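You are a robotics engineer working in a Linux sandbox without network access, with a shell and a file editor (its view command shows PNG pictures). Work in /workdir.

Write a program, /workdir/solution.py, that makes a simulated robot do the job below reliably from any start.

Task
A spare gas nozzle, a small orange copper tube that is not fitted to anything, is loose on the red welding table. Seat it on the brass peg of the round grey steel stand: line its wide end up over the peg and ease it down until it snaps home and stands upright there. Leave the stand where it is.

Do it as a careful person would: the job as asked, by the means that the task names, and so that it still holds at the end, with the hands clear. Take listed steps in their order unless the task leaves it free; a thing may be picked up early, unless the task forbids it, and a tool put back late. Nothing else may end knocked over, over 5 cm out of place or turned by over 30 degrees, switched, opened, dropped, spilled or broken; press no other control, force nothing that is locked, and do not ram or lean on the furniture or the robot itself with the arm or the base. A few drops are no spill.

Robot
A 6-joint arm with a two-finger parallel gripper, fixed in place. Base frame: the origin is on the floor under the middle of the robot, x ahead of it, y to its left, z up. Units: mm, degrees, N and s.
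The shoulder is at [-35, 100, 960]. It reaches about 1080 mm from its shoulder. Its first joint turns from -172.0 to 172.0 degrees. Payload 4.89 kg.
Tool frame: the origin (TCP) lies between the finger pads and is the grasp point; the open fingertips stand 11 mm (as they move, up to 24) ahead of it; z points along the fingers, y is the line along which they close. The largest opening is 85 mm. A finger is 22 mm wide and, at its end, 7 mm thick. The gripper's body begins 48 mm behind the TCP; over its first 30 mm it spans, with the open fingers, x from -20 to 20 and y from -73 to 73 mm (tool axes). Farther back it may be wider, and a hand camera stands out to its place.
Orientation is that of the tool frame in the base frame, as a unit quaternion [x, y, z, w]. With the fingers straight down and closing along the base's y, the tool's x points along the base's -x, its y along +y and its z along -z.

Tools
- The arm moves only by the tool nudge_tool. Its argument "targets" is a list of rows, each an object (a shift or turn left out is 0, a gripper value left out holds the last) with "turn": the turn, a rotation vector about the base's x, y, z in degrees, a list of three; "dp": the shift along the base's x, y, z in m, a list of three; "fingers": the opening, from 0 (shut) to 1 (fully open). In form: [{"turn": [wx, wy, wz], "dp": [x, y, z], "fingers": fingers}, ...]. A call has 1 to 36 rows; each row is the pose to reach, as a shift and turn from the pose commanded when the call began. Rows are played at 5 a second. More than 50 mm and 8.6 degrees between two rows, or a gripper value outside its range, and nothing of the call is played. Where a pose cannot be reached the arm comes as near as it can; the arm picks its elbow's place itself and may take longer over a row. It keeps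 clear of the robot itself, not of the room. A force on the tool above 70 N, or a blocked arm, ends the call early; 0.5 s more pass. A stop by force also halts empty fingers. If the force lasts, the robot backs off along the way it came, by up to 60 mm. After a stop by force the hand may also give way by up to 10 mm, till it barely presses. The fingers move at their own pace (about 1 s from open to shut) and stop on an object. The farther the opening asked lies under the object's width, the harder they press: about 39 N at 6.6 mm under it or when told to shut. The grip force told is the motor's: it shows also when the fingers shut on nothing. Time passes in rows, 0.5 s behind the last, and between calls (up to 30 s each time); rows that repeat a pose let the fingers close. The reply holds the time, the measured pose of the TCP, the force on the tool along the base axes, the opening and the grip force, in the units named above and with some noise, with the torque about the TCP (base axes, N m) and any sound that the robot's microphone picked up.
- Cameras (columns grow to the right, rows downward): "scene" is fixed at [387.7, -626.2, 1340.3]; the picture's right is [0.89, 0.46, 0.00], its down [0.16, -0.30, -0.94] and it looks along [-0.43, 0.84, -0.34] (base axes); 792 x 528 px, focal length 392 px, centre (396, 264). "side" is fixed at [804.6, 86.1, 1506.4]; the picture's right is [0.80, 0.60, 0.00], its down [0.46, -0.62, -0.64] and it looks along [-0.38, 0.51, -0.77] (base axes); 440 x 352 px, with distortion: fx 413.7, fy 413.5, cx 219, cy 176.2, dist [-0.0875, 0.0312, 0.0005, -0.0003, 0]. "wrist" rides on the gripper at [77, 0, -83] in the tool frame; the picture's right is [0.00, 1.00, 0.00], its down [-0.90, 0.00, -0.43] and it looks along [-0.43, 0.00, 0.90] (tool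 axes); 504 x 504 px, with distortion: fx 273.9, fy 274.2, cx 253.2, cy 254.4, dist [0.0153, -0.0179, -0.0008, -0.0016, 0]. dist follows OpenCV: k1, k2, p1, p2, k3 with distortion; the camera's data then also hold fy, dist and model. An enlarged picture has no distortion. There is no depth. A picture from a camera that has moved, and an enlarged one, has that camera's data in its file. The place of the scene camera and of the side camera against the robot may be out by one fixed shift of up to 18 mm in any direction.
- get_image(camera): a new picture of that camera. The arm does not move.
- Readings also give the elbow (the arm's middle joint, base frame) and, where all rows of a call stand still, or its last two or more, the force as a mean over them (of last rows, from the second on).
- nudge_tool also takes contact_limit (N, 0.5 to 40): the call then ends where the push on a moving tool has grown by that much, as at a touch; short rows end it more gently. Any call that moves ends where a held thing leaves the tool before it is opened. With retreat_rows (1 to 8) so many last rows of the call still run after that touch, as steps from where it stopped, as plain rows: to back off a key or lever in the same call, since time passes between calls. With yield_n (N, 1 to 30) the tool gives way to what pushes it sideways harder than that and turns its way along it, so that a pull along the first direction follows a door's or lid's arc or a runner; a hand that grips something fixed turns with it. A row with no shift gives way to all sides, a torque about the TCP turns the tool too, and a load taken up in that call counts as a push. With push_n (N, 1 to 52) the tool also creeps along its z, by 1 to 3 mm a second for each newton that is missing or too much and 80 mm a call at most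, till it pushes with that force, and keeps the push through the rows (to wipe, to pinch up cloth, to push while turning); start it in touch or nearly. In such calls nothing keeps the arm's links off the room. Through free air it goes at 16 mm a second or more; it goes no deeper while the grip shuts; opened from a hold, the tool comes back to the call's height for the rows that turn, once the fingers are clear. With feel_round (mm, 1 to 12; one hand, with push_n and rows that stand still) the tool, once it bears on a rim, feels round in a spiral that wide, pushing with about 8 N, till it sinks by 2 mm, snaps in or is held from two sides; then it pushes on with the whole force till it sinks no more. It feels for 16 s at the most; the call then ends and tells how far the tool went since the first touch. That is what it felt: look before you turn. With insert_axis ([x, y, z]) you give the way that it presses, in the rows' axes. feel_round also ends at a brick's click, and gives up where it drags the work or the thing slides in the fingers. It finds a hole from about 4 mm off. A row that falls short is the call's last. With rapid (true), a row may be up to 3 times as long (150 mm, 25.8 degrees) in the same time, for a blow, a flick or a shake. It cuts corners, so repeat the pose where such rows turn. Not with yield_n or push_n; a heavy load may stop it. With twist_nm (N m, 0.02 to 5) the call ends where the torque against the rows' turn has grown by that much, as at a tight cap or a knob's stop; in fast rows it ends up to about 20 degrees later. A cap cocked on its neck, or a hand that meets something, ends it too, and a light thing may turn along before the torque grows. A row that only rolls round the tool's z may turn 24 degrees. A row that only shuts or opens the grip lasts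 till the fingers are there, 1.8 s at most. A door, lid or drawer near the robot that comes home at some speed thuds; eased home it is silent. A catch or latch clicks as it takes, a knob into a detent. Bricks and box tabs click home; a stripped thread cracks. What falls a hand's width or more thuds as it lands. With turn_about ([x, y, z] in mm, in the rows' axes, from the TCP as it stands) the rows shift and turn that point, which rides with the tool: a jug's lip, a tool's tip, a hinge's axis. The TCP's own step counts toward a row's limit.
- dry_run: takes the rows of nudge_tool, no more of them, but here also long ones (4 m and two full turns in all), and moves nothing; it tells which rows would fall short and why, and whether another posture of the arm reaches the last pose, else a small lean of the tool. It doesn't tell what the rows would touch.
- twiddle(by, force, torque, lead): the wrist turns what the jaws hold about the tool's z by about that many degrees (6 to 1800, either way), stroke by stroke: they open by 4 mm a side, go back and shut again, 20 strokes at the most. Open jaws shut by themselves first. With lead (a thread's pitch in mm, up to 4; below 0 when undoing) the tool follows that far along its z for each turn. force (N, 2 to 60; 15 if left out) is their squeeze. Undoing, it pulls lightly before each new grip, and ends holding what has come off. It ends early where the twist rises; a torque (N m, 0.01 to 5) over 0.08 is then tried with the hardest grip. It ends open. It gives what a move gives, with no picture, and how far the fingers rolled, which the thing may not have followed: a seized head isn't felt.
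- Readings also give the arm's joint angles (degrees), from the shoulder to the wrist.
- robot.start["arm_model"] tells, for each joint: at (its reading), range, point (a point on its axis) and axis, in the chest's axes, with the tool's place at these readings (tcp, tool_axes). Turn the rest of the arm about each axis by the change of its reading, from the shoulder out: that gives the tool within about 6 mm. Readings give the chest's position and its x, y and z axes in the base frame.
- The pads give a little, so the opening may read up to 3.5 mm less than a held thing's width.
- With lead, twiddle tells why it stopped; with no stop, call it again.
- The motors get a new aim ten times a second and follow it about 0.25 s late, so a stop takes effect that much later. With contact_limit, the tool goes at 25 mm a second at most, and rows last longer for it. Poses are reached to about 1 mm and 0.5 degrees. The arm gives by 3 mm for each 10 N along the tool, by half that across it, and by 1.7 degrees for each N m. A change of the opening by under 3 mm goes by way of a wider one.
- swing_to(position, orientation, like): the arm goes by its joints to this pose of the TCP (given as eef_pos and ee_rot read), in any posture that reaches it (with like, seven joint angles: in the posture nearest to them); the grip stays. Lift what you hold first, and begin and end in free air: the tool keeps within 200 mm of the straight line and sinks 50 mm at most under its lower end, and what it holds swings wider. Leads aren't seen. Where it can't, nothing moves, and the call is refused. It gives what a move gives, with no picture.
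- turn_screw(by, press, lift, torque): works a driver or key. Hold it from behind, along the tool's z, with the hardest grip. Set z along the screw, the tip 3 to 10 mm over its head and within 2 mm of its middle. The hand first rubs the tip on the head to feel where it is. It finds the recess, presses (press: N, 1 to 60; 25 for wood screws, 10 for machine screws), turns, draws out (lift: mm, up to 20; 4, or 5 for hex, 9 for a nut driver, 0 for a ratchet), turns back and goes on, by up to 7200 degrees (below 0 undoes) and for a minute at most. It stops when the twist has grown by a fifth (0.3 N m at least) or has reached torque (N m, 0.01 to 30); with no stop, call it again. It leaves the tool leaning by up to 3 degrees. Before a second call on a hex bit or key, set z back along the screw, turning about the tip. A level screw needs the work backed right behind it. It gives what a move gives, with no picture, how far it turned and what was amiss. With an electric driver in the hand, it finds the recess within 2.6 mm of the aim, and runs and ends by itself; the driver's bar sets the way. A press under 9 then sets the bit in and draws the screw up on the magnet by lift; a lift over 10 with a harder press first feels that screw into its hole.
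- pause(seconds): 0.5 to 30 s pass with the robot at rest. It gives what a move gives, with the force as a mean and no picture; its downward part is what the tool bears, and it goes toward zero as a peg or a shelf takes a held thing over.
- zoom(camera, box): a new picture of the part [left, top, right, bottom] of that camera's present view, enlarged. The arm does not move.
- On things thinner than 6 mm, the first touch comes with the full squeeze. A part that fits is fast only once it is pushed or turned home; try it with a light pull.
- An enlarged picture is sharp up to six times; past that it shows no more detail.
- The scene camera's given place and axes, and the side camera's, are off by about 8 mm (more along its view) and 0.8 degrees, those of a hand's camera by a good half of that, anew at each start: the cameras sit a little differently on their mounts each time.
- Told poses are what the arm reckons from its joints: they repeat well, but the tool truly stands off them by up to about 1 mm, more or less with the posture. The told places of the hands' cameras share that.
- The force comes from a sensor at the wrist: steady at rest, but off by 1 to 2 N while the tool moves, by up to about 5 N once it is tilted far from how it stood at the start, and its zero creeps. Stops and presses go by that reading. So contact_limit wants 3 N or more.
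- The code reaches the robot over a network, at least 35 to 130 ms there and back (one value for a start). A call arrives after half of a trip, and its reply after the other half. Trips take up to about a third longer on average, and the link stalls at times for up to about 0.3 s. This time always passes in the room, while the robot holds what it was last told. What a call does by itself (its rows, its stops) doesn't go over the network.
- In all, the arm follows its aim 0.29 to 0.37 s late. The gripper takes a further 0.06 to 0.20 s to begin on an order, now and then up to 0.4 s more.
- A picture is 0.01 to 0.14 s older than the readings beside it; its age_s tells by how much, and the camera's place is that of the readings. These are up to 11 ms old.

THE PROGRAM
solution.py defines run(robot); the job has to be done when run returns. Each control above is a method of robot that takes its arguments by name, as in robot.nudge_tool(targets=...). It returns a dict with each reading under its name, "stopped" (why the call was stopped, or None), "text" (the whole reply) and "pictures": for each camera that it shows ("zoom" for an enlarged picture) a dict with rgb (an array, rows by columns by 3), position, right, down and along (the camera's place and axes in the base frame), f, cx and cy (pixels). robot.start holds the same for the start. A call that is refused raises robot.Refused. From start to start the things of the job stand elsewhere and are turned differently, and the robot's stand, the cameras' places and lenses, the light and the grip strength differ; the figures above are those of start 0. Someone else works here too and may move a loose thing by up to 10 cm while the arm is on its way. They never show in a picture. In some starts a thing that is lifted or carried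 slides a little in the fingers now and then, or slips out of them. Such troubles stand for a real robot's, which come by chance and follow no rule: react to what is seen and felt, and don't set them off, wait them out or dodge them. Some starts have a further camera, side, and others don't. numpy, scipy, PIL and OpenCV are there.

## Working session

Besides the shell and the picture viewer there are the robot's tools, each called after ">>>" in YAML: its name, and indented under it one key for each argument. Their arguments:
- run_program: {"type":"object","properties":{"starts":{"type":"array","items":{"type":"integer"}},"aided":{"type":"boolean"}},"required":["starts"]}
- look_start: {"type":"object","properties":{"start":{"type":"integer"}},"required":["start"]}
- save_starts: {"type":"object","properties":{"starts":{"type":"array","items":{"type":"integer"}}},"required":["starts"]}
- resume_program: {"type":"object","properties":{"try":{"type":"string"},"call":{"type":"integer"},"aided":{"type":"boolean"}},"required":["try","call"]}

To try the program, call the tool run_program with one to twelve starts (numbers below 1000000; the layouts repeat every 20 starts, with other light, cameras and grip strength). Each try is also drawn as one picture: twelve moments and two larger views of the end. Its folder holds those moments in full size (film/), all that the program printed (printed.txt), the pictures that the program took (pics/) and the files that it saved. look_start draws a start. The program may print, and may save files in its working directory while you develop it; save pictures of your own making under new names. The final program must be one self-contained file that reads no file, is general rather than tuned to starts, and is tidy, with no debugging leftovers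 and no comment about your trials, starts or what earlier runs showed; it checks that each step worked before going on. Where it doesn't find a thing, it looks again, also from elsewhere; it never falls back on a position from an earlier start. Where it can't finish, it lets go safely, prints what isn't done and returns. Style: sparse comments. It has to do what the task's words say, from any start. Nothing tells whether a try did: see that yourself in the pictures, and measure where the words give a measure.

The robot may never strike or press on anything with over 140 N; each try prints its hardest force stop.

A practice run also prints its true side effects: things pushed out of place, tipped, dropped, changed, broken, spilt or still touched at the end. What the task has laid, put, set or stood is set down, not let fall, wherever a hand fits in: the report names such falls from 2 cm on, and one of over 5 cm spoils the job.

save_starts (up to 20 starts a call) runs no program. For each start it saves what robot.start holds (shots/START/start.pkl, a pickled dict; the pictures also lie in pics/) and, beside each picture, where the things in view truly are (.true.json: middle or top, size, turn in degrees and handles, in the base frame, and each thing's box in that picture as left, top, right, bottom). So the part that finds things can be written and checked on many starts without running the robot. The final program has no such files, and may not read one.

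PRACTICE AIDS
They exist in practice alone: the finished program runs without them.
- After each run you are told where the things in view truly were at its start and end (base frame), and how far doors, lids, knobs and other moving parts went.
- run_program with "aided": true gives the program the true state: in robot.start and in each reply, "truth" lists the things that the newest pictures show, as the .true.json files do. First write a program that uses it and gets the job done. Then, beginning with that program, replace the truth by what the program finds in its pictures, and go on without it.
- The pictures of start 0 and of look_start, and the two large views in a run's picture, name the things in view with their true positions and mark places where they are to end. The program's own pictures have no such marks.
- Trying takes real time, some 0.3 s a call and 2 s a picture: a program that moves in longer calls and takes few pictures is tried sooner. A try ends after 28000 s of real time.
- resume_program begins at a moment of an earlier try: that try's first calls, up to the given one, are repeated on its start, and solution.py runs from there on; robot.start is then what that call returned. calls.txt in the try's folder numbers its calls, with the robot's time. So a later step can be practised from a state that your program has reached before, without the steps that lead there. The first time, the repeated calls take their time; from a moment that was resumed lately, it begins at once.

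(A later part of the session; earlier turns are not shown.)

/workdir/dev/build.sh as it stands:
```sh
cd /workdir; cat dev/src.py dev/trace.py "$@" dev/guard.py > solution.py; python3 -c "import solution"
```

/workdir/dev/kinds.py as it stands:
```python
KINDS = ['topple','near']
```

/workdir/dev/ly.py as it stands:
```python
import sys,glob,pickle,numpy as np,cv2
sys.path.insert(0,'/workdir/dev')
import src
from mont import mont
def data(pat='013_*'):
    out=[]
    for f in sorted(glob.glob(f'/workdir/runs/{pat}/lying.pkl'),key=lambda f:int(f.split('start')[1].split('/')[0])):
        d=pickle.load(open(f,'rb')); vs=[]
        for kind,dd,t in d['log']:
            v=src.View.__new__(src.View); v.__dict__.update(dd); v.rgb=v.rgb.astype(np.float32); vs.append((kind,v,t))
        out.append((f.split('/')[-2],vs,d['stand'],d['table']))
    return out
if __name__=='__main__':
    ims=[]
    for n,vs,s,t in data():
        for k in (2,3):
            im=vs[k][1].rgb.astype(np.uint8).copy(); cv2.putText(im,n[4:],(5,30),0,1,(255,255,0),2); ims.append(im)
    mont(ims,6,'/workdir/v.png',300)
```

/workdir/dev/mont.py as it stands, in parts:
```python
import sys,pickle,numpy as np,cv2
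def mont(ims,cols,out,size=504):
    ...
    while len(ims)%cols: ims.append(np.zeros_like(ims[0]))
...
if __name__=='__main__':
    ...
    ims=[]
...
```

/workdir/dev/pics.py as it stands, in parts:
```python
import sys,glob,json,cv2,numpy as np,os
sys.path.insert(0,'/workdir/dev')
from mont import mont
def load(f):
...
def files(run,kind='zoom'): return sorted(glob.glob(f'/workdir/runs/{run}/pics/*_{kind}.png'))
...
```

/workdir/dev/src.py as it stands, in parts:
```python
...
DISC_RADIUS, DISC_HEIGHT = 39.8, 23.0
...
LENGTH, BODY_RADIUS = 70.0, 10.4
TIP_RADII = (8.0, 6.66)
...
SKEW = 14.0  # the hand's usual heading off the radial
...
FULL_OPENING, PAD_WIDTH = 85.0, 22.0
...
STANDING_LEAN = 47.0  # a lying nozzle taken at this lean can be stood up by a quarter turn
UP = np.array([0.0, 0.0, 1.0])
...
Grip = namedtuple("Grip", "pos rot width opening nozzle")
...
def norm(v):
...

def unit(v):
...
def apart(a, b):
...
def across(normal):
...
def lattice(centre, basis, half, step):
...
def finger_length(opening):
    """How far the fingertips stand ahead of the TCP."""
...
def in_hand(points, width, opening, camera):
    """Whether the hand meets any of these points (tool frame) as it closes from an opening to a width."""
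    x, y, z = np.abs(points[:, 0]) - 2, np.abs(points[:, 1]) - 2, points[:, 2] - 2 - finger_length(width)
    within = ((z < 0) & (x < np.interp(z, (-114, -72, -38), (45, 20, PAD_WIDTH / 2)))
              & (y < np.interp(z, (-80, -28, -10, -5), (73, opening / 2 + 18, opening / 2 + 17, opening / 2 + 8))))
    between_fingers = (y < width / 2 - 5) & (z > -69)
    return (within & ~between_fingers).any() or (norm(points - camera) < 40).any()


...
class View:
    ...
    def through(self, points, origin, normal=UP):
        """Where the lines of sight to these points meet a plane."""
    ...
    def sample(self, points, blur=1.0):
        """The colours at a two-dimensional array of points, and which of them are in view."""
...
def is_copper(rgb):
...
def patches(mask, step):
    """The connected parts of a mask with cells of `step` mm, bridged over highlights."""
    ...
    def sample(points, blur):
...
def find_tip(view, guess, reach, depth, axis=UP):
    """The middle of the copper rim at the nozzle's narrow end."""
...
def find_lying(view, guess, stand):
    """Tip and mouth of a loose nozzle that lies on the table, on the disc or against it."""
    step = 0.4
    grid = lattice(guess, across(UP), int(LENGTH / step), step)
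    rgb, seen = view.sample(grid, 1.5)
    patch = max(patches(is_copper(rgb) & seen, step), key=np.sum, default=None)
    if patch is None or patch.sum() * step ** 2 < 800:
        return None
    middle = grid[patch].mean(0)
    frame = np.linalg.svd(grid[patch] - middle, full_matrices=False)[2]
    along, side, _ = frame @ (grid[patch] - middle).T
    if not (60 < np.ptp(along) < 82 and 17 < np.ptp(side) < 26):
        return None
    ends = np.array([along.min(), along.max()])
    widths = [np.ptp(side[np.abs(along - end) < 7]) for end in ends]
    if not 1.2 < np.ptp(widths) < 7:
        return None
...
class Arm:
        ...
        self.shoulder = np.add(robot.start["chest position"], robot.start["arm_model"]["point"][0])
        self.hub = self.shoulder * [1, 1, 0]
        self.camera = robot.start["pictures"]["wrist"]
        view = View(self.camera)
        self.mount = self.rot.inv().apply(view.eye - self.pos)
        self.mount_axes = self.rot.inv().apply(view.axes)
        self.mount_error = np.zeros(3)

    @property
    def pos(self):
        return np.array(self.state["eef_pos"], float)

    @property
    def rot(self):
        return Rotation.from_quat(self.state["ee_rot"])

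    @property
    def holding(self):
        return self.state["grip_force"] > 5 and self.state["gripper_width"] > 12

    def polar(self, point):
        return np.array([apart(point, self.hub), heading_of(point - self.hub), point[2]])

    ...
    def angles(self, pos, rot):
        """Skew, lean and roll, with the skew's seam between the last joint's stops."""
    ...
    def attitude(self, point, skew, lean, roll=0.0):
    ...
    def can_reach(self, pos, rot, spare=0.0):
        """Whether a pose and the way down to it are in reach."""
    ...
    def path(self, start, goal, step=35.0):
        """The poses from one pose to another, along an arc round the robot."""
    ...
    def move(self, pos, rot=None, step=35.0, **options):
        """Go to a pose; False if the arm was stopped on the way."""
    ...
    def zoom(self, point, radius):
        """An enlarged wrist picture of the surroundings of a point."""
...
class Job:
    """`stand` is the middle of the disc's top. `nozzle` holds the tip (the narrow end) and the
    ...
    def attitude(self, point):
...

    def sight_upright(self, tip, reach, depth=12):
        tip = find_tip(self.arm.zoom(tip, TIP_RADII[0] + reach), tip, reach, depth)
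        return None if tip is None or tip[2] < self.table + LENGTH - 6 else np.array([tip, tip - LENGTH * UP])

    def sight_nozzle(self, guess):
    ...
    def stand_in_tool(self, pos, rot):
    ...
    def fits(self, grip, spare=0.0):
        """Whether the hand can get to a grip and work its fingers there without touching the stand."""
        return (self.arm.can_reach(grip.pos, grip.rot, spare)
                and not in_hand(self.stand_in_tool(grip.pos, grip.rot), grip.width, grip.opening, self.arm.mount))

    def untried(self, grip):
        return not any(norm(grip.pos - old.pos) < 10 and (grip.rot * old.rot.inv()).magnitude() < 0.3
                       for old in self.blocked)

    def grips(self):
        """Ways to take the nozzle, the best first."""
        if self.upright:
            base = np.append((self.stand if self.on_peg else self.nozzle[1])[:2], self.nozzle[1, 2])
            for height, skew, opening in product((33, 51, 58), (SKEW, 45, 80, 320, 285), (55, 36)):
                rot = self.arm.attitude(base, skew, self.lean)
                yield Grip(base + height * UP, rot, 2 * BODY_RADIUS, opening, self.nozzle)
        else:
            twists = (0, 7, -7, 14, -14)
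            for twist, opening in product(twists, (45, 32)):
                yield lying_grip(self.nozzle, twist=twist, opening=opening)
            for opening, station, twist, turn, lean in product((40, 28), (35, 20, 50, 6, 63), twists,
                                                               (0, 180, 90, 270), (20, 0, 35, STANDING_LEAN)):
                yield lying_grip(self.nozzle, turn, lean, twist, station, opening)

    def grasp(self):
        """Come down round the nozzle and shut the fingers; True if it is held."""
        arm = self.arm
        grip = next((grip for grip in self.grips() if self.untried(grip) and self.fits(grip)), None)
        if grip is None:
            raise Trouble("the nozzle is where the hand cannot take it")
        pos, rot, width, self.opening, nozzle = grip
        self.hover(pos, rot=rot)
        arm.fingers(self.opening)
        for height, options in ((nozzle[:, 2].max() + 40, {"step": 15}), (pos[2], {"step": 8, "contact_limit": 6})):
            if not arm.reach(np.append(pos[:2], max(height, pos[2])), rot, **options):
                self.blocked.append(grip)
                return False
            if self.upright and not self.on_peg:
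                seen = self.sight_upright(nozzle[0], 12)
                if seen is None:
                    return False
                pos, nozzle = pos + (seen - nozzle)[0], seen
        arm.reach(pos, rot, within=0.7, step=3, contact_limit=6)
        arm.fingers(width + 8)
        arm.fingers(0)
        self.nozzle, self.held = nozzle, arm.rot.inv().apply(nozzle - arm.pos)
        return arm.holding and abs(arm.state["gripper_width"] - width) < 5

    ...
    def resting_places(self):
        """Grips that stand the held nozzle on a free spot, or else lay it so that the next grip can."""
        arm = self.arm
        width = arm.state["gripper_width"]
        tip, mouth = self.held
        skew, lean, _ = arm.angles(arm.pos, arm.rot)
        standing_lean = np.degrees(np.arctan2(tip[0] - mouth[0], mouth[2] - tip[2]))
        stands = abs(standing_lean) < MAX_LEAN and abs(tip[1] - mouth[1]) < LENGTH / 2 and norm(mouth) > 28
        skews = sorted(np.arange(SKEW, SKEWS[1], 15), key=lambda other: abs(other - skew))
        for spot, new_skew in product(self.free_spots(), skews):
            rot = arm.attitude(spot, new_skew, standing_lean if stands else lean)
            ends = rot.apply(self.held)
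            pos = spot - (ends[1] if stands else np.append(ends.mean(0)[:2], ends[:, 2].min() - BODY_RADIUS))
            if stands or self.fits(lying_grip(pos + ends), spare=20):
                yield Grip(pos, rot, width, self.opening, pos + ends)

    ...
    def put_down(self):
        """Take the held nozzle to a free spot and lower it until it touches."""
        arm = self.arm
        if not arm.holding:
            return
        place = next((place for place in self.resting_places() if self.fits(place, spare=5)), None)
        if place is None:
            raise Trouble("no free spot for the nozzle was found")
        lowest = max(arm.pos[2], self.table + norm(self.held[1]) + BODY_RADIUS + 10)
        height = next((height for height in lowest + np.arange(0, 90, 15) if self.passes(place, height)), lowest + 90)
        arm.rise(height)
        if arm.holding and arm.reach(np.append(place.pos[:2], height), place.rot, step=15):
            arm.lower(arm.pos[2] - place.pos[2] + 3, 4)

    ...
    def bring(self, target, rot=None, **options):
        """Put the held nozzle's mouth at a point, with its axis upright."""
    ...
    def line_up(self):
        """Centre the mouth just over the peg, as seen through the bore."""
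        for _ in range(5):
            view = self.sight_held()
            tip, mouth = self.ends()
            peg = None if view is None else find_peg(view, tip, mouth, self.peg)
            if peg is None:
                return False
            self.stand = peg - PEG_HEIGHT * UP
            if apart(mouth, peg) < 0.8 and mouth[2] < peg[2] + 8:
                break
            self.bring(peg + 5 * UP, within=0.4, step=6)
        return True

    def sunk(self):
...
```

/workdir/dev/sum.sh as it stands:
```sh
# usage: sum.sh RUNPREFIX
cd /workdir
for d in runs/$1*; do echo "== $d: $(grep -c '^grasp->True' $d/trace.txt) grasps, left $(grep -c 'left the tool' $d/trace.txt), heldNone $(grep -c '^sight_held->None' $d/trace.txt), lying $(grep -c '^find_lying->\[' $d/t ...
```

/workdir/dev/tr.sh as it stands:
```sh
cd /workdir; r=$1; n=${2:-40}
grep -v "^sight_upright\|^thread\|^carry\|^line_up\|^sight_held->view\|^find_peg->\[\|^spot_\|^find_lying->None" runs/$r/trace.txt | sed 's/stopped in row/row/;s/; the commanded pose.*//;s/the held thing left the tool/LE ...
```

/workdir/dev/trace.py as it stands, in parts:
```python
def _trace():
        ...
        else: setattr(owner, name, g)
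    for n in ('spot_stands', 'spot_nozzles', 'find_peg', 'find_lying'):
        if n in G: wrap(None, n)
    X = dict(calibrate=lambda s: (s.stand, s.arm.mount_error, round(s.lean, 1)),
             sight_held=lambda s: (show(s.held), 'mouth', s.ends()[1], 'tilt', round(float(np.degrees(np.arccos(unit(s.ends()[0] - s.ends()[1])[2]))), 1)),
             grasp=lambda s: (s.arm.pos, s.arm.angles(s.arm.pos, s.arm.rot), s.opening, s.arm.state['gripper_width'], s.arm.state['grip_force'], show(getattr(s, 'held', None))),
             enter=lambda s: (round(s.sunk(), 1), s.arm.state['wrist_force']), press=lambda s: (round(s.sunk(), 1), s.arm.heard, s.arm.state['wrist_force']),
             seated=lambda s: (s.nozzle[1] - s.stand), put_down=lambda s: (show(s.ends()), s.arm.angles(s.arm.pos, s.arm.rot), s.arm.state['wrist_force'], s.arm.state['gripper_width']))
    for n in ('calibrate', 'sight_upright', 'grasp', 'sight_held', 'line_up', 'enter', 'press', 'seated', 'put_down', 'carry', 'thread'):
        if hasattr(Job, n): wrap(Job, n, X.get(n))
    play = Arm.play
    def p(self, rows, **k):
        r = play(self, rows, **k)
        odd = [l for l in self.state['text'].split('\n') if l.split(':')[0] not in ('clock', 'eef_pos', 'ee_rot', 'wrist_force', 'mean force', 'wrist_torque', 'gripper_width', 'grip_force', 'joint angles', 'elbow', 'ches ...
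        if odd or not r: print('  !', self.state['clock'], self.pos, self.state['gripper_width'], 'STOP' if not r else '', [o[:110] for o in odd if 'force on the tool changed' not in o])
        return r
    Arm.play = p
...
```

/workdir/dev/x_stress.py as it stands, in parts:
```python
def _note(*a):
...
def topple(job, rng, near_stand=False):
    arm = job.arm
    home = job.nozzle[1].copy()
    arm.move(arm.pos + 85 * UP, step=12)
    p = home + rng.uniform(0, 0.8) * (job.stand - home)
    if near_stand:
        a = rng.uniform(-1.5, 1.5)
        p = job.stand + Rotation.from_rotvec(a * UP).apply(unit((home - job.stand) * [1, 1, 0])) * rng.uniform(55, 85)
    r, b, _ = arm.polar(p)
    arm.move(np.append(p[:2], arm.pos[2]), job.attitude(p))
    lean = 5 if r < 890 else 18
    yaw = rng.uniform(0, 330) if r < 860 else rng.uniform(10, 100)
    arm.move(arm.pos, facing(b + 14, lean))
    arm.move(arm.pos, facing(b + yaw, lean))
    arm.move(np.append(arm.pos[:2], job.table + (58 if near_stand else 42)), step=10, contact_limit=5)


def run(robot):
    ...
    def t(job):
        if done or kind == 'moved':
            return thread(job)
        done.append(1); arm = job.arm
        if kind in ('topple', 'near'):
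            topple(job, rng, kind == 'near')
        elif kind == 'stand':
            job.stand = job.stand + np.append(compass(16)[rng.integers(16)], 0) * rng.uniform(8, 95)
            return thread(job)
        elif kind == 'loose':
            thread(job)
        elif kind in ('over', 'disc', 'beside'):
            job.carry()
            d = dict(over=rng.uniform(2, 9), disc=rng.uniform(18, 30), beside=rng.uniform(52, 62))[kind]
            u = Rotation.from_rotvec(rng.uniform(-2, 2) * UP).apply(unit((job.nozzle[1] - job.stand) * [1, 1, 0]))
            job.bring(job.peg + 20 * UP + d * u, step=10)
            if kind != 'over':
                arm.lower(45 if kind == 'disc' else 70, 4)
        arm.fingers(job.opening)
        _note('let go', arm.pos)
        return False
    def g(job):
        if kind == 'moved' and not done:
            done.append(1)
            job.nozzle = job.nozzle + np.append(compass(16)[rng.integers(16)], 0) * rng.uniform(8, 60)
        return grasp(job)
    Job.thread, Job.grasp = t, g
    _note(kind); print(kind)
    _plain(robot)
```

View /workdir/runs/017_start11/film.png

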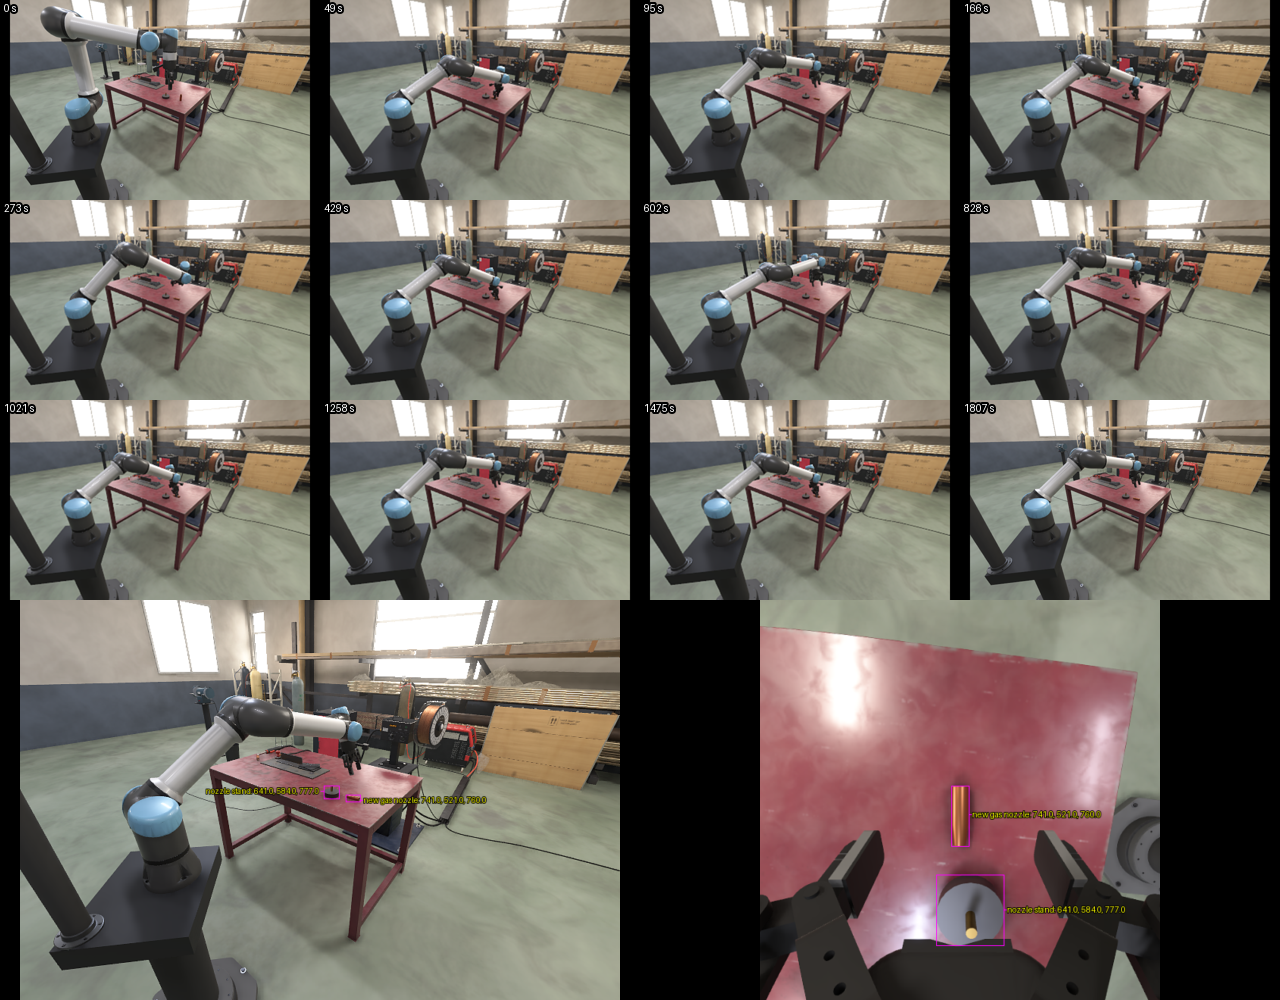

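```bash
cd /workdir && python3 dev/pics.py 4 320 017_start8:zoom:7,8,9,10,11,12,15,16
```

```text
(no output)
```

View /workdir/v.png

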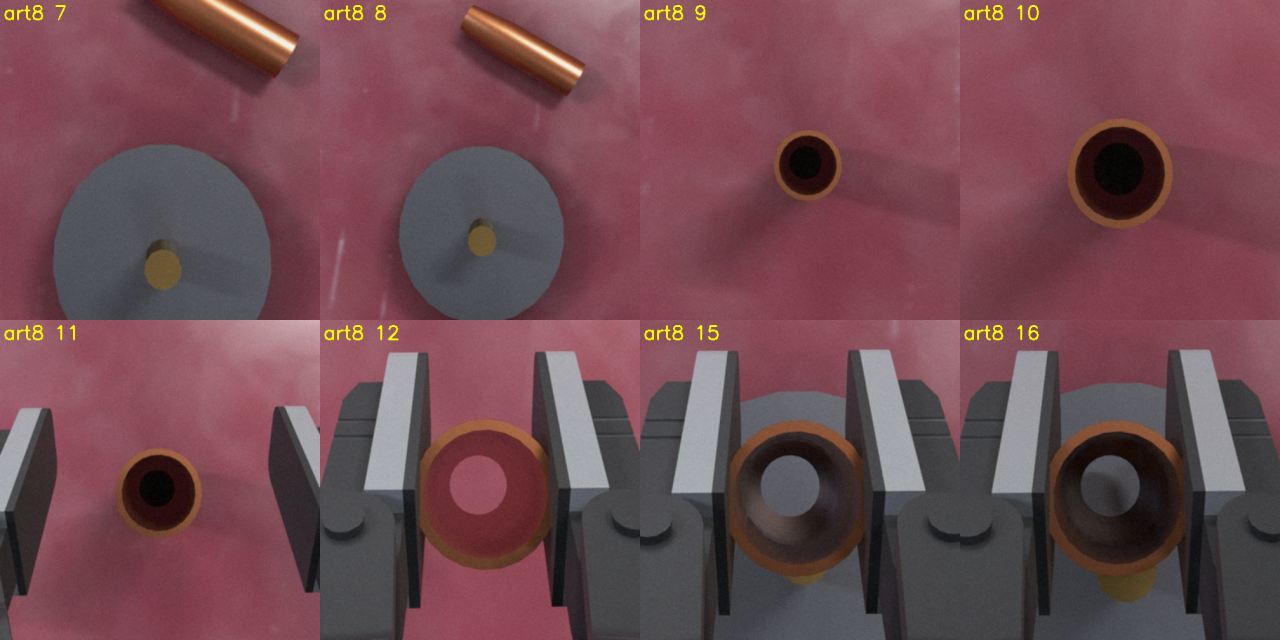

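```bash
cd /workdir && cat dev/t_lying.py; cat > /tmp/dbg.py <<'E'
import sys; sys.path.insert(0,'/workdir/dev')
from src import *
from pics import load, files
v=View(load(files('017_start8')[8]), 0)
guess=np.array([774,534,760.]); step=.4
grid=lattice(guess,across(UP),int(50/step),step); rgb,seen=v.sample(grid,1.5)
m=is_copper(rgb)&seen; p=max(patches(m,step),key=np.sum)
im=np.hstack([rgb,np.repeat(m[...,None],3,2)*255,np.repeat(p[...,None],3,2)*255]).astype(np.uint8)
cv2.imwrite('/workdir/v.png',cv2.resize(im[:,:,::-1],None,fx=1.7,fy=1.7))
E
python3 /tmp/dbg.py
```

```text
import sys,time; sys.path.insert(0,'dev')
from ly import *
from src import *
np.set_printoptions(precision=1,suppress=True,linewidth=200)
for n,vs,S,T in data(*sys.argv[1:]):
    t=vs[2][2][0]; N=np.array(t['centre'])
    g=spot_nozzles(vs[0][1],T)
    guess=np.append(g[0][:2],T+10.4)
    for k in (2,3):
        e=find_lying(vs[k][1],guess,S)
        print(n,len(g),None if e is None else (e.mean(0)-N,e[:,2],round(heading_of(e[1]-e[0])),round(norm(e[0]-e[1]),1)),t['tilt'])
```

View /workdir/v.png

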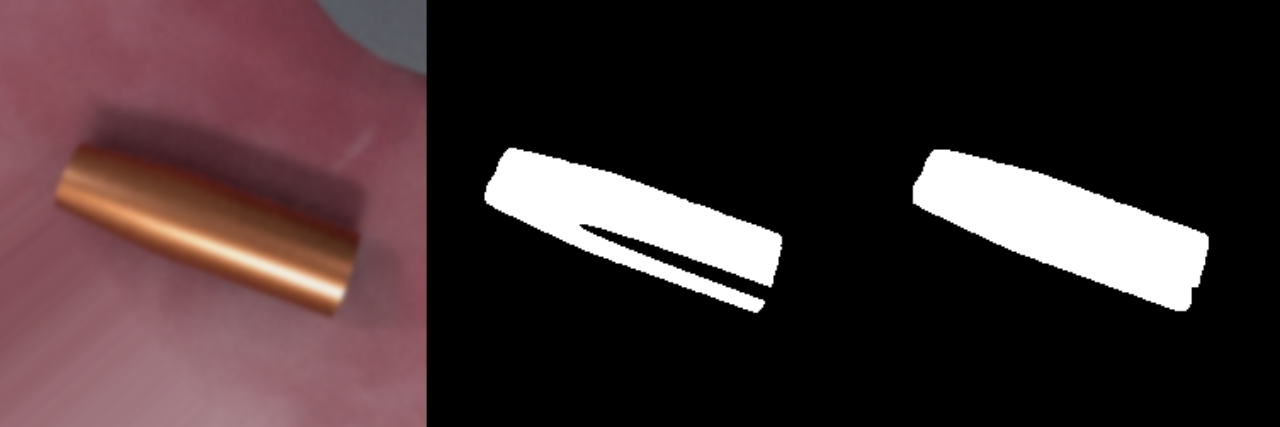

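```bash
cd /workdir && cp dev/src.py dev/src_v2.py && python3 - <<'E'
s=open('dev/src.py').read()
def rep(a,b):
    global s
    assert s.count(a)==1,(s.count(a),a)
    s=s.replace(a,b)
rep('''    x, y, z = np.abs(points[:, 0]) - 2, np.abs(points[:, 1]) - 2, points[:, 2] - 2 - finger_length(width)
    within = ((z < 0) & (x < np.interp(z, (-114, -72, -38), (45, 20, PAD_WIDTH / 2)))
              & (y < np.interp(z, (-80, -28, -10, -5), (73, opening / 2 + 18, opening / 2 + 17, opening / 2 + 8))))
    between_fingers = (y < width / 2 - 5) & (z > -69)
    return (within & ~between_fingers).any() or (norm(points - camera) < 40).any()
''','''    x, y, back = np.abs(points[:, 0]) - 2, np.abs(points[:, 1]) - 2, 2 - points[:, 2]
    from_tips = back + finger_length(width)
    half_depth = np.interp(back, (14, 48, 74, 82), (PAD_WIDTH / 2, 20, 28, 56))
    half_span = np.interp(from_tips, (5, 10, 28, 80), (opening / 2 + 8, opening / 2 + 17, opening / 2 + 18, 73))
    between_fingers = (y < width / 2 - 5) & (back < 45)
    within = (from_tips > 0) & (x < half_depth) & (y < half_span) & ~between_fingers
    return within.any() or (norm(points - camera) < 40).any()
''')
rep('''    grid = lattice(guess, across(UP), int(LENGTH / step), step)
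    rgb, seen = view.sample(grid, 1.5)
    patch = max(patches(is_copper(rgb) & seen, step), key=np.sum, default=None)
    if patch is None or patch.sum() * step ** 2 < 800:
        return None
''','''    grid = lattice(guess, across(UP), int(1.25 * LENGTH / step), step)
    rgb, seen = view.sample(grid, 1.5)
    patch = max(patches(is_copper(rgb) & seen, step), key=np.sum, default=None)
    off_border = cv2.erode(seen.astype(np.uint8), np.ones((5, 5)), borderValue=0)
    if patch is None or patch.sum() * step ** 2 < 800 or not off_border[patch].all():
        return None
''')
rep('''    def sight_upright(self, tip, reach, depth=12):
        tip = find_tip(self.arm.zoom(tip, TIP_RADII[0] + reach), tip, reach, depth)
        return None if tip is None or tip[2] < self.table + LENGTH - 6 else np.array([tip, tip - LENGTH * UP])
''','''    def sight_standing(self, top, reach, depth=12):
        view = self.arm.zoom(top, TIP_RADII[0] + reach)
        tip = find_tip(view, top, reach, depth)
        if tip is None or tip[2] < self.table + LENGTH - 6:
            return None
        if tip[2] > self.table + LENGTH + 35 and apart(tip, self.stand) > DISC_RADIUS:
            # Upside down, the wide end looks like a tip that is nearer to the camera.
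            mouth = view.through(tip, (self.table + LENGTH) * UP)
            return np.array([mouth - LENGTH * UP, mouth])
        return np.array([tip, tip - LENGTH * UP])
''')
s=s.replace('sight_upright','sight_standing')
rep('''    @property
    def on_peg(self):
''','''    @property
    def upside_down(self):
        return unit(self.nozzle[1] - self.nozzle[0])[2] > 0.9

    @property
    def on_peg(self):
''')
rep('''        if self.upright:
            base = np.append((self.stand if self.on_peg else self.nozzle[1])[:2], self.nozzle[1, 2])
            for height, skew, opening in product((33, 51, 58), (SKEW, 45, 80, 320, 285), (55, 36)):
                rot = self.arm.attitude(base, skew, self.lean)
                yield Grip(base + height * UP, rot, 2 * BODY_RADIUS, opening, self.nozzle)
        else:
''','''        skews = (SKEW, 45, 80, 320, 285)
        if self.upright:
            base = np.append((self.stand if self.on_peg else self.nozzle[1])[:2], self.nozzle[1, 2])
            for height, skew, opening in product((33, 51, 58), skews, (55, 36)):
                rot = self.arm.attitude(base, skew, self.lean)
                yield Grip(base + height * UP, rot, 2 * BODY_RADIUS, opening, self.nozzle)
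        elif self.upside_down:
            for skew in skews:
                rot = self.arm.attitude(self.nozzle[0], skew, 90 - STANDING_LEAN)
                yield Grip(self.nozzle.mean(0) - rot.apply([6, 0, 19]), rot, 2 * BODY_RADIUS, 45, self.nozzle)
        else:
''')
rep('''        """Whether the hand can get to a grip and work its fingers there without touching the stand."""
        return (self.arm.can_reach(grip.pos, grip.rot, spare)
                and not in_hand(self.stand_in_tool(grip.pos, grip.rot), grip.width, grip.opening, self.arm.mount))

    def untried(self, grip):
        return not any(norm(grip.pos - old.pos) < 10 and (grip.rot * old.rot.inv()).magnitude() < 0.3
                       for old in self.blocked)
''','''        """Whether the hand can get to a grip and work its fingers there without touching anything known."""
        pos, rot, width, opening, _ = grip
        if any(norm(pos - old.pos) < 10 and (rot * old.rot.inv()).magnitude() < 0.3 for old in self.blocked):
            return False
        return (self.arm.can_reach(pos, rot, spare)
                and not in_hand(self.stand_in_tool(pos, rot), width, opening, self.arm.mount))
''')
rep("grip = next((grip for grip in self.grips() if self.untried(grip) and self.fits(grip)), None)","grip = next(filter(self.fits, self.grips()), None)")
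rep('''        skew, lean, _ = arm.angles(arm.pos, arm.rot)
        standing_lean =''','''        skew, lean, _ = arm.angles(arm.pos, arm.rot)
        laying_lean = lean - 90 if self.upside_down else lean
        standing_lean =''')
rep("standing_lean if stands else lean)","standing_lean if stands else laying_lean)")
rep("self.table + norm(self.held[1]) + BODY_RADIUS + 10","self.table + norm(self.held).max() + BODY_RADIUS + 10")
rep('''            self.bring(peg + 5 * UP, within=0.4, step=6)
        return True
''','''            self.bring(peg + 5 * UP, within=0.4, step=6)
        return apart(mouth, peg) < 2
''')
open('dev/src.py','w').write(s)
t=open('dev/trace.py').read().replace("'sight_upright'","'sight_standing'"); open('dev/trace.py','w').write(t)
t=open('dev/tr.sh').read().replace("sight_upright","sight_standing"); open('dev/tr.sh','w').write(t)
t=open('dev/x_stress.py').read()
t=t.replace("if kind in ('topple', 'near'):","if kind in ('topple', 'near', 'flip'):")
t=t.replace("    Job.thread, Job.grasp = t, g\n","""    Job.thread, Job.grasp = t, g
    if kind == 'flip':
        fl = find_lying
        def f(*a):
            r = fl(*a)
            if r is not None and len(done) == 1:
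                done.append(1); _note('flipped'); return r[::-1].copy()
            return r
        globals()['find_lying'] = f
""")
t=t.replace("""    arm.move(arm.pos + 85 * UP, step=12)
""","""    if not arm.move(arm.pos + 85 * UP, step=12): return
""")
t=t.replace("""    arm.move(np.append(p[:2], arm.pos[2]), job.attitude(p))
""","""    if not arm.move(np.append(p[:2], arm.pos[2]), job.attitude(p)): return
""")
open('dev/x_stress.py','w').write(t)
E
cat dev/t_cover.py; python3 dev/t_lying.py 2>&1 | tail -30
```

```text
import sys,pickle,json,time; sys.path.insert(0,'/workdir/dev')
from src import *
np.set_printoptions(precision=0,suppress=True)
rng=np.random.default_rng(0)
tot=np.zeros(3); t0=time.time(); worst=0
for i in range(20):
    class R: start=pickle.load(open(f'/workdir/shots/{i}/start.pkl','rb'))
    j=Job(R); S=np.array(json.load(open(f'/workdir/shots/{i}/pics/000_scene.true.json'))['things'][0]['centre']); j.stand=np.append(S[:2],773)
    c=np.zeros(3)
    while c.sum()<25:
        a,h=rng.uniform(0,2*np.pi,2); m=np.append(S[:2]+rng.uniform(50,float(sys.argv[1]))*np.array([np.cos(a),np.sin(a)]),760.4); u=np.array([np.cos(h),np.sin(h),0])
        if apart(m+np.linspace(-35,35,15)[:,None]*u,j.stand).min()<49.5: continue
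        j.nozzle=np.array([m+35*u,m-35*u]); t=time.time()
        g=next(((k,g) for k,g in enumerate(j.grips()) if j.fits(g)),None); worst=max(worst,time.time()-t)
        c[2 if g is None else int(g[0]>=10)]+=1
    print(i,round(j.arm.polar(S)[0]),c,end=' | '); tot+=c
print(); print(tot,worst)
013_start0 1 (array([-0.4,  1.4,  2.2]), array([786.3, 762.1]), 89, np.float64(70.0)) 68
013_start0 1 (array([0.1, 1.9, 2. ]), array([785.9, 762. ]), 89, np.float64(70.0)) 68
013_start2 1 (array([-0.2,  2. ,  0. ]), array([760., 760.]), 94, np.float64(70.0)) 90
013_start2 1 (array([-0.4,  1.8,  0. ]), array([760., 760.]), 94, np.float64(70.0)) 90
013_start3 1 (array([1.9, 1.2, 0.5]), array([760.5, 760.5]), -72, np.float64(70.0)) 90
013_start3 1 (array([1.5, 0.8, 0.5]), array([760.5, 760.5]), -72, np.float64(70.0)) 90
013_start4 1 (array([-1.3, -0.3, -0.6]), array([759.4, 759.4]), 66, np.float64(70.0)) 90
013_start4 1 (array([-1.5, -0.5, -0.6]), array([759.4, 759.4]), 66, np.float64(70.0)) 90
013_start6 1 (array([-0.2, -0.9,  0.1]), array([760.1, 760.1]), 48, np.float64(70.0)) 90
013_start6 1 (array([-0.2, -1.2,  0.1]), array([760.1, 760.1]), 48, np.float64(70.0)) 90
013_start7 1 (array([-0.3, -0. ,  1.1]), array([761.1, 761.1]), -62, np.float64(70.0)) 90
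013_start7 1 (array([ 0.4, -0.1,  1.1]), array([761.1, 761.1]), -62, np.float64(70.0)) 90
013_start8 1 (array([1.3, 0.1, 0.3]), array([760.3, 760.3]), -66, np.float64(70.0)) 90
013_start8 1 (array([ 1.3, -0.5,  0.3]), array([760.3, 760.3]), -66, np.float64(70.0)) 90
013_start12 1 (array([ 0. , -0.2,  0.6]), array([760.6, 760.6]), -105, np.float64(70.0)) 90
013_start12 1 (array([-0.4, -0.6,  0.6]), array([760.6, 760.6]), -105, np.float64(70.0)) 90
013_start13 1 (array([ 2. , -1.2,  0.4]), array([760.4, 760.4]), -90, np.float64(70.0)) 90
013_start13 1 (array([ 1.7, -1.4,  0.4]), array([760.4, 760.4]), -90, np.float64(70.0)) 90
013_start14 1 (array([-0.2,  0.6,  1.3]), array([761.3, 761.3]), -35, np.float64(70.0)) 90
013_start14 1 None 90
013_start15 1 (array([ 0.9, -0. , -0.3]), array([759.7, 759.7]), 28, np.float64(70.0)) 90
013_start15 1 (array([ 1.7,  0.2, -0.3]), array([759.7, 759.7]), 28, np.float64(70.0)) 90
013_start16 1 (array([1.3, 0.8, 1.2]), array([761.2, 761.2]), 34, np.float64(70.0)) 90
013_start16 1 (array([1.9, 0.7, 1.2]), array([761.2, 761.2]), 34, np.float64(70.0)) 90
```

```bash
cd /workdir && sed -i 's/if j.fits(g))/if j.fits(g))/' dev/t_cover.py && python3 dev/t_cover.py 100; cat dev/ly.py; echo "KINDS = ['topple','flip']" > dev/kinds.py && sh dev/build.sh dev/kinds.py dev/x_stress.py && echo ok
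```

```text
0 770 [ 9. 16.  0.] | 1 803 [ 6. 19.  0.] | 2 761 [10. 15.  0.] | 3 848 [ 4. 21.  0.] | 4 715 [15. 10.  0.] | 5 859 [ 7. 18.  0.] | 6 995 [ 5. 14.  6.] | 7 900 [ 7. 18.  0.] | 8 794 [ 9. 16.  0.] | 9 943 [ 4. 19.  2.] | 10 851 [ 9. 16.  0.] | 11 824 [10. 15.  0.] | 12 883 [ 3. 22.  0.] | 13 1013 [ 6.  8. 11.] | 14 763 [10. 15.  0.] | 15 752 [ 6. 19.  0.] | 16 868 [ 5. 20.  0.] | 17 910 [ 8. 17.  0.] | 18 727 [12. 13.  0.] | 19 681 [15. 10.  0.] | 
[160. 321.  19.] 0.0992431640625
import sys,glob,pickle,numpy as np,cv2
sys.path.insert(0,'/workdir/dev')
import src
from mont import mont
def data(pat='013_*'):
    out=[]
    for f in sorted(glob.glob(f'/workdir/runs/{pat}/lying.pkl'),key=lambda f:int(f.split('start')[1].split('/')[0])):
        d=pickle.load(open(f,'rb')); vs=[]
        for kind,dd,t in d['log']:
            v=src.View.__new__(src.View); v.__dict__.update(dd); v.rgb=v.rgb.astype(np.float32); vs.append((kind,v,t))
        out.append((f.split('/')[-2],vs,d['stand'],d['table']))
    return out
if __name__=='__main__':
    ims=[]
    for n,vs,s,t in data():
        for k in (2,3):
            im=vs[k][1].rgb.astype(np.uint8).copy(); cv2.putText(im,n[4:],(5,30),0,1,(255,255,0),2); ims.append(im)
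    mont(ims,6,'/workdir/v.png',300)
ok
```

>>> run_program:
  starts: [8,11,12,0,3,4,19,21,22,24,25,27]

```text
start 8: the program ran to its end; ended at 204 s after 108 calls; force stops 0; side effects: none; picture: runs/018_start8/film.png
truly, at the start (base frame, mm): nozzle stand middle [697.0, 474.0, 777.0], turned -122.0 degrees
truly, at the end (base frame, mm): nozzle stand middle [697.0, 474.0, 777.0], turned -122.0 degrees; new gas nozzle middle [697.0, 474.0, 808.0], turned 158.0 degrees
topple
The nozzle is seated on the peg.

start 11: the program ran to its end; ended at 184 s after 97 calls; force stops 0; side effects: none; picture: runs/018_start11/film.png
truly, at the start (base frame, mm): nozzle stand middle [641.0, 584.0, 777.0], turned -144.0 degrees
truly, at the end (base frame, mm): nozzle stand middle [641.0, 584.0, 777.0], turned -144.0 degrees; new gas nozzle middle [641.0, 584.0, 808.0], turned -5.0 degrees
topple
The nozzle is seated on the peg.

start 12: the program ran to its end; ended at 229 s after 115 calls; force stops 0; side effects: none; picture: runs/018_start12/film.png
truly, at the start (base frame, mm): nozzle stand middle [610.0, 691.0, 777.0], turned 146.0 degrees
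truly, at the end (base frame, mm): nozzle stand middle [610.0, 691.0, 777.0], turned 146.0 degrees; new gas nozzle middle [610.0, 691.0, 808.0], turned 123.0 degrees; thick test plate middle [531.0, 1022.0, 762.0], turned -42.0 degrees; welded test plate middle [547.0, 1035.0, 774.0], turned -7.0 degrees; thin test plate middle [530.0, 1028.0, 769.0], turned -50.0 degrees
flip
The nozzle is seated on the peg.

start 0: the program ran to its end; ended at 238 s after 116 calls; force stops 0; side effects: none; picture: runs/018_start0/film.png
truly, at the start (base frame, mm): nozzle stand middle [648.0, 497.0, 777.0], turned -4.0 degrees
truly, at the end (base frame, mm): nozzle stand middle [647.0, 497.0, 777.0], turned -4.0 degrees; new gas nozzle middle [647.0, 497.0, 808.0], turned 162.0 degrees
flip
The nozzle is seated on the peg.

start 3: the program ran to its end; ended at 207 s after 114 calls; force stops 0; side effects: none; picture: runs/018_start3/film.png
truly, at the start (base frame, mm): nozzle stand middle [716.0, 538.0, 777.0], turned -61.0 degrees; thin test plate middle [530.0, 675.0, 769.0], turned -50.0 degrees; thick test plate middle [531.0, 668.0, 762.0], turned -42.0 degrees; welded test plate middle [547.0, 681.0, 774.0], turned -7.0 degrees; steel base plate middle [430.0, 725.0, 754.0], turned -45.0 degrees
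truly, at the end (base frame, mm): nozzle stand middle [716.0, 538.0, 777.0], turned -61.0 degrees; new gas nozzle middle [716.0, 538.0, 808.0], turned -128.0 degrees; welded test plate middle [547.0, 681.0, 774.0], turned -7.0 degrees; thin test plate middle [530.0, 675.0, 769.0], turned -50.0 degrees; thick test plate middle [531.0, 668.0, 762.0], turned -42.0 degrees; steel base plate middle [430.0, 725.0, 754.0], turned -45.0 degrees
truly, parts that move: torch trigger slides from 0 (shut) to 5 (open) mm: -0 at the start, -0 to -0 on the way, -0 at the end
topple
The nozzle is seated on the peg.

start 4: the program ran to its end; ended at 223 s after 119 calls; force stops 0; side effects: none; picture: runs/018_start4/film.png
truly, at the start (base frame, mm): nozzle stand middle [467.0, 588.0, 777.0], turned 146.0 degrees
truly, at the end (base frame, mm): nozzle stand middle [467.0, 588.0, 777.0], turned 146.0 degrees; new gas nozzle middle [467.0, 588.0, 808.0], turned 133.0 degrees
flip
The nozzle is seated on the peg.

start 19: the program ran to its end; ended at 190 s after 99 calls; force stops 0; side effects: none; picture: runs/018_start19/film.png
truly, at the start (base frame, mm): nozzle stand middle [512.0, 509.0, 777.0], turned 50.0 degrees
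truly, at the end (base frame, mm): nozzle stand middle [512.0, 509.0, 777.0], turned 50.0 degrees; new gas nozzle middle [512.0, 509.0, 808.0], turned -91.0 degrees
flip
The nozzle is seated on the peg.

start 21: the program ran to its end; ended at 185 s after 106 calls; force stops 0; side effects: none; picture: runs/018_start21/film.png
truly, at the start (base frame, mm): nozzle stand middle [631.0, 564.0, 777.0], turned -88.0 degrees
truly, at the end (base frame, mm): nozzle stand middle [631.0, 565.0, 777.0], turned -88.0 degrees; new gas nozzle middle [631.0, 565.0, 808.0], turned -122.0 degrees
topple
The nozzle is seated on the peg.

start 22: the program ran to its end; ended at 194 s after 103 calls; force stops 0; side effects: none; picture: runs/018_start22/film.png
truly, at the start (base frame, mm): nozzle stand middle [634.0, 499.0, 777.0], turned -179.0 degrees
truly, at the end (base frame, mm): nozzle stand middle [634.0, 498.0, 777.0], turned -179.0 degrees; new gas nozzle middle [634.0, 498.0, 808.0], turned -175.0 degrees
topple
The nozzle is seated on the peg.

start 24: the program ran to its end; ended at 202 s after 102 calls; force stops 0; side effects: none; picture: runs/018_start24/film.png
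truly, at the start (base frame, mm): nozzle stand middle [467.0, 588.0, 777.0], turned 146.0 degrees
truly, at the end (base frame, mm): nozzle stand middle [467.0, 588.0, 777.0], turned 146.0 degrees; new gas nozzle middle [467.0, 589.0, 808.0], turned 12.0 degrees
topple
The nozzle is seated on the peg.

start 25: the program ran to its end; ended at 239 s after 120 calls; force stops 0; side effects: none; picture: runs/018_start25/film.png
truly, at the start (base frame, mm): nozzle stand middle [595.0, 672.0, 777.0], turned 5.0 degrees
truly, at the end (base frame, mm): nozzle stand middle [595.0, 672.0, 777.0], turned 5.0 degrees; new gas nozzle middle [596.0, 672.0, 808.0], turned 89.0 degrees; thick test plate middle [531.0, 1022.0, 762.0], turned -42.0 degrees; thin test plate middle [530.0, 1028.0, 769.0], turned -50.0 degrees; welded test plate middle [546.0, 1035.0, 774.0], turned -7.0 degrees
flip
The nozzle is seated on the peg.

start 27: the program ran to its end; ended at 221 s after 127 calls; force stops 0; side effects: none; picture: runs/018_start27/film.png
truly, at the start (base frame, mm): nozzle stand middle [436.0, 818.0, 777.0], turned -63.0 degrees
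truly, at the end (base frame, mm): nozzle stand middle [436.0, 818.0, 777.0], turned -63.0 degrees; new gas nozzle middle [436.0, 818.0, 808.0], turned 7.0 degrees; thin test plate middle [495.0, 1063.0, 769.0], turned -50.0 degrees; thick test plate middle [496.0, 1057.0, 762.0], turned -42.0 degrees; welded test plate middle [511.0, 1070.0, 774.0], turned -7.0 degrees; steel base plate middle [395.0, 1114.0, 754.0], turned -45.0 degrees; tacked steel tee middle [375.0, 1184.0, 786.0], turned -45.0 degrees
flip
The nozzle is seated on the peg.
```

```bash
cd /workdir && sh dev/sum.sh 018; sh dev/tr.sh 018_start0 40; sh dev/tr.sh 018_start19 40; sh dev/tr.sh 018_start27 40; echo "KINDS = ['stand','loose','over','disc','beside','moved']" > dev/kinds.py && sh dev/build.sh dev/kinds.py dev/x_stress.py && echo ok
```

```text
== runs/018_start0: 5 grasps, left 0, heldNone 0, lying 3, graspFalse 0, enterFalse 0, pegNone 0, seatedFalse 0, calFalse 0, snap 1
== runs/018_start11: 4 grasps, left 0, heldNone 0, lying 2, graspFalse 0, enterFalse 0, pegNone 0, seatedFalse 0, calFalse 0, snap 1
== runs/018_start12: 5 grasps, left 0, heldNone 0, lying 2, graspFalse 0, enterFalse 0, pegNone 0, seatedFalse 0, calFalse 0, snap 1
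== runs/018_start19: 4 grasps, left 0, heldNone 0, lying 2, graspFalse 0, enterFalse 0, pegNone 0, seatedFalse 0, calFalse 0, snap 1
== runs/018_start21: 4 grasps, left 0, heldNone 0, lying 2, graspFalse 0, enterFalse 0, pegNone 0, seatedFalse 0, calFalse 0, snap 1
== runs/018_start22: 4 grasps, left 0, heldNone 0, lying 2, graspFalse 0, enterFalse 0, pegNone 0, seatedFalse 0, calFalse 0, snap 1
== runs/018_start24: 4 grasps, left 1, heldNone 0, lying 2, graspFalse 0, enterFalse 0, pegNone 0, seatedFalse 0, calFalse 0, snap 1
== runs/018_start25: 5 grasps, left 0, heldNone 0, lying 2, graspFalse 0, enterFalse 0, pegNone 0, seatedFalse 0, calFalse 0, snap 1
== runs/018_start27: 5 grasps, left 0, heldNone 0, lying 2, graspFalse 0, enterFalse 0, pegNone 0, seatedFalse 0, calFalse 0, snap 1
== runs/018_start3: 4 grasps, left 0, heldNone 0, lying 2, graspFalse 0, enterFalse 0, pegNone 0, seatedFalse 0, calFalse 0, snap 1
== runs/018_start4: 5 grasps, left 0, heldNone 0, lying 2, graspFalse 0, enterFalse 0, pegNone 0, seatedFalse 0, calFalse 0, snap 1
== runs/018_start8: 4 grasps, left 0, heldNone 0, lying 2, graspFalse 0, enterFalse 0, pegNone 0, seatedFalse 0, calFalse 0, snap 1
HOOK flip
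calibrate->True [[647. 496.5 773.8] [2.6 3.4 3.9] 45.5]
grasp->True [[742.2 530.9 783.9] [44.5 45.7 -0.2] 55 20.7 38.4 [[ 26.8 0. -25.7] [-23.3 0.2 23.2]
HOOK let go [712.1 519.9 792.7]
put_down->None [698.1 499.9 820.7] [724. 537.3 767.5]] [196.5 5.1 -0.1] [0.4 -0.2 0.9] 55.1]
find_lying->[[715.3 471.2 761.2] [726. 540.4 761.2]] 
HOOK flipped
grasp->True [[725.6 504.7 772.3] [314. 20.1 0.4] 85.0 69.9 38.1 [[ -8.5 -35.4 8.4] [ -8.6 34.6 8.9]
  ! 106.9 [741.4 585.1 772.8] 69.9 STOP []
put_down->None [705.7 583.2 761.9] [775.5 577.1 761.6]] [44.3 20.5 0.2] [0.6 0.1 0.8] 69.9]
find_lying->[[774.5 576.4 761.2] [704.8 583.6 761.2]] 
grasp->True [[740. 579.8 778. ] [133.6 -0.3 0.4] 40 20.7 38.3 [[-34.6 0.1 16.9] [ 35.4 0. 16.6]
put_down->None [754.6 548.2 761.2] [725.2 611.8 761.1]] [74.3 -0.3 -0.3] [-0.6 -0.3 3.2] 20.7]
find_lying->[[754.3 546.7 761.2] [724.8 610.1 761.2]] 
grasp->True [[743.6 569.3 778.1] [75.4 46.9 0.4] 45 20.7 38.9 [[-29.4 0.1 -6.8] [ 18.4 -0. 44.3]
  ! 177.9 [726.7 589.9 795.7] 20.7 STOP []
put_down->None [740.6 580.1 820.7] [740.2 580.1 750.7]] [102.9 -42.9 -0.1] [3.1 0.6 0.3] 20.7]
grasp->True [[740.4 579.3 783.4] [14. 45.6 -0.1] 55 19.6 39.6 [[ 27. -0.3 -26.2] [-22.9 -0.2 22.8]
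enter->True [9.5 [4.4 -0.8 1.1]]
  ! 224.8 [647.5 496.6 806.4] 19.6 STOP ['heard: snap']
press->None [30.8 snap [3.9 0.4 2.3]]
seated->True [ 0.4 -0. 0.1]
HOOK flip
calibrate->True [[512.8 508.9 773.7] [-1.6 2.7 -0.7] 41.6]
grasp->True [[708.1 494.4 783.8] [14.1 41.5 0.5] 55 20.3 21.4 [[ 24.6 0.5 -27.4] [-21.8 0. 25.1]
HOOK let go [597.9 502.9 792.9]
put_down->None [595.6 480.9 822.3] [599.4 522.4 766. ]] [222.4 5. -0. ] [0.3 -0.6 -0.1] 55.6]
find_lying->[[574.9 457.2 761.1] [581.3 526.9 761.1]] 
HOOK flipped
grasp->True [[582.4 491.7 772.5] [311.6 20.1 0. ] 85.0 70.0 21.7 [[ -7.8 -35. 9.2] [ -8. 35. 9.2]
  ! 94.8 [623.6 480.5 772.6] 70.0 STOP []
put_down->None [613.8 514.4 761.4] [625. 445.3 761. ]] [328.7 20.3 -0.3] [0.4 -0.3 -0.5] 70.0]
find_lying->[[625. 445.2 761.1] [614. 514.4 761.1]] 
grasp->True [[621.2 469.9 777.7] [59.6 47.3 0.2] 45 20.9 22.1 [[-29.1 -0.3 -7.1] [ 18.4 0.1 44.3]
  ! 134.3 [617.4 496.5 796. ] 20.9 STOP []
put_down->None [619.8 480.1 820.9] [620.4 480.3 750.9]] [ 57.9 -42.6 0.3] [1.1 -0.3 0.0] 20.9]
grasp->True [[622.3 478.8 784. ] [14.3 41.4 0.1] 55 20.3 21.9 [[ 24.3 0.1 -27.6] [-22. 0. 24.9]
enter->True [9.6 [0.5 0.7 0.8]]
  ! 177.6 [512.  508.9 807.2] 20.3 STOP ['heard: snap']
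press->None [30.6 snap [0.5 1.1 2.3]]
seated->True [ 0.3 -0.3 0.1]
HOOK flip
calibrate->True [[436.9 819.2 773.4] [-3.9 3.4 5.6] 43.2]
grasp->True [[707.2 567. 782.9] [14. 43.3 0. ] 55 20.3 22.5 [[ 25.3 -0.1 -27.3] [-22.7 -0.1 23.6]
  ! 52.2 [653.2 617.3 805.7] 18.4 STOP []
HOOK let go [653.2 617.2 805.7]
put_down->None [636.5 632.9 835. ] [668.1 602.9 780.3]] [90.6 4.7 -0.2] [-0.6 0.0 0.1] 55.3]
find_lying->[[591. 606.2 760.8] [635.5 552.2 760.8]] 
HOOK flipped
grasp->True [[620.1 571.8 777.7] [84.1 47.2 -0.2] 45 20.9 22.9 [[-29.4 -0.7 -6.8] [ 18.2 -0.3 44.6]
  ! 90.6 [608.1 592.4 794.6] 20.3 STOP []
put_down->None [619.6 580. 819.6] [620.1 580.3 749.6]] [ 87.8 -42.9 0.3] [0.1 -1.6 0.3] 20.3]
grasp->True [[614.2 565.5 795. ] [14.3 43. 0.3] 45 20.3 22.7 [[-18.2 -0.2 44.1] [ 29.6 0.1 -7.1]
  ! 126.1 [616.2 568.6 776.9] 20.3 STOP []
put_down->None [637.4 529.2 760.2] [604. 590.8 760. ]] [ 73.5 -47.1 -0.7] [-0.3 -1.6 0.2] 20.3]
find_lying->[[640. 531.2 760.8] [607.7 593.3 760.8]] 
grasp->True [[628.9 553.5 777.7] [73.5 47.4 0. ] 45 20.9 22.7 [[-29.3 -0.5 -6.9] [ 18.1 -0.3 44.7]
  ! 161.0 [611.9 574.7 794.7] 20.9 STOP []
put_down->None [619.6 559.5 819.6] [620.1 560. 749.6]] [ 72.8 -42.5 0.4] [-0.3 -1.1 0.1] 20.9]
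grasp->True [[621. 560.3 783.3] [14.5 42.7 0.3] 55 19.6 22.7 [[ 24.8 -0.2 -27.1] [-22.6 -0.5 24.4]
enter->True [9.9 [-0.9 0.2 1.6]]
  ! 209.1 [436.7 819.4 806.4] 19.6 STOP ['heard: snap']
press->None [31.2 snap [-0.3 1.0 2.9]]
seated->True [-0.4 -0.4 0.1]
ok
```

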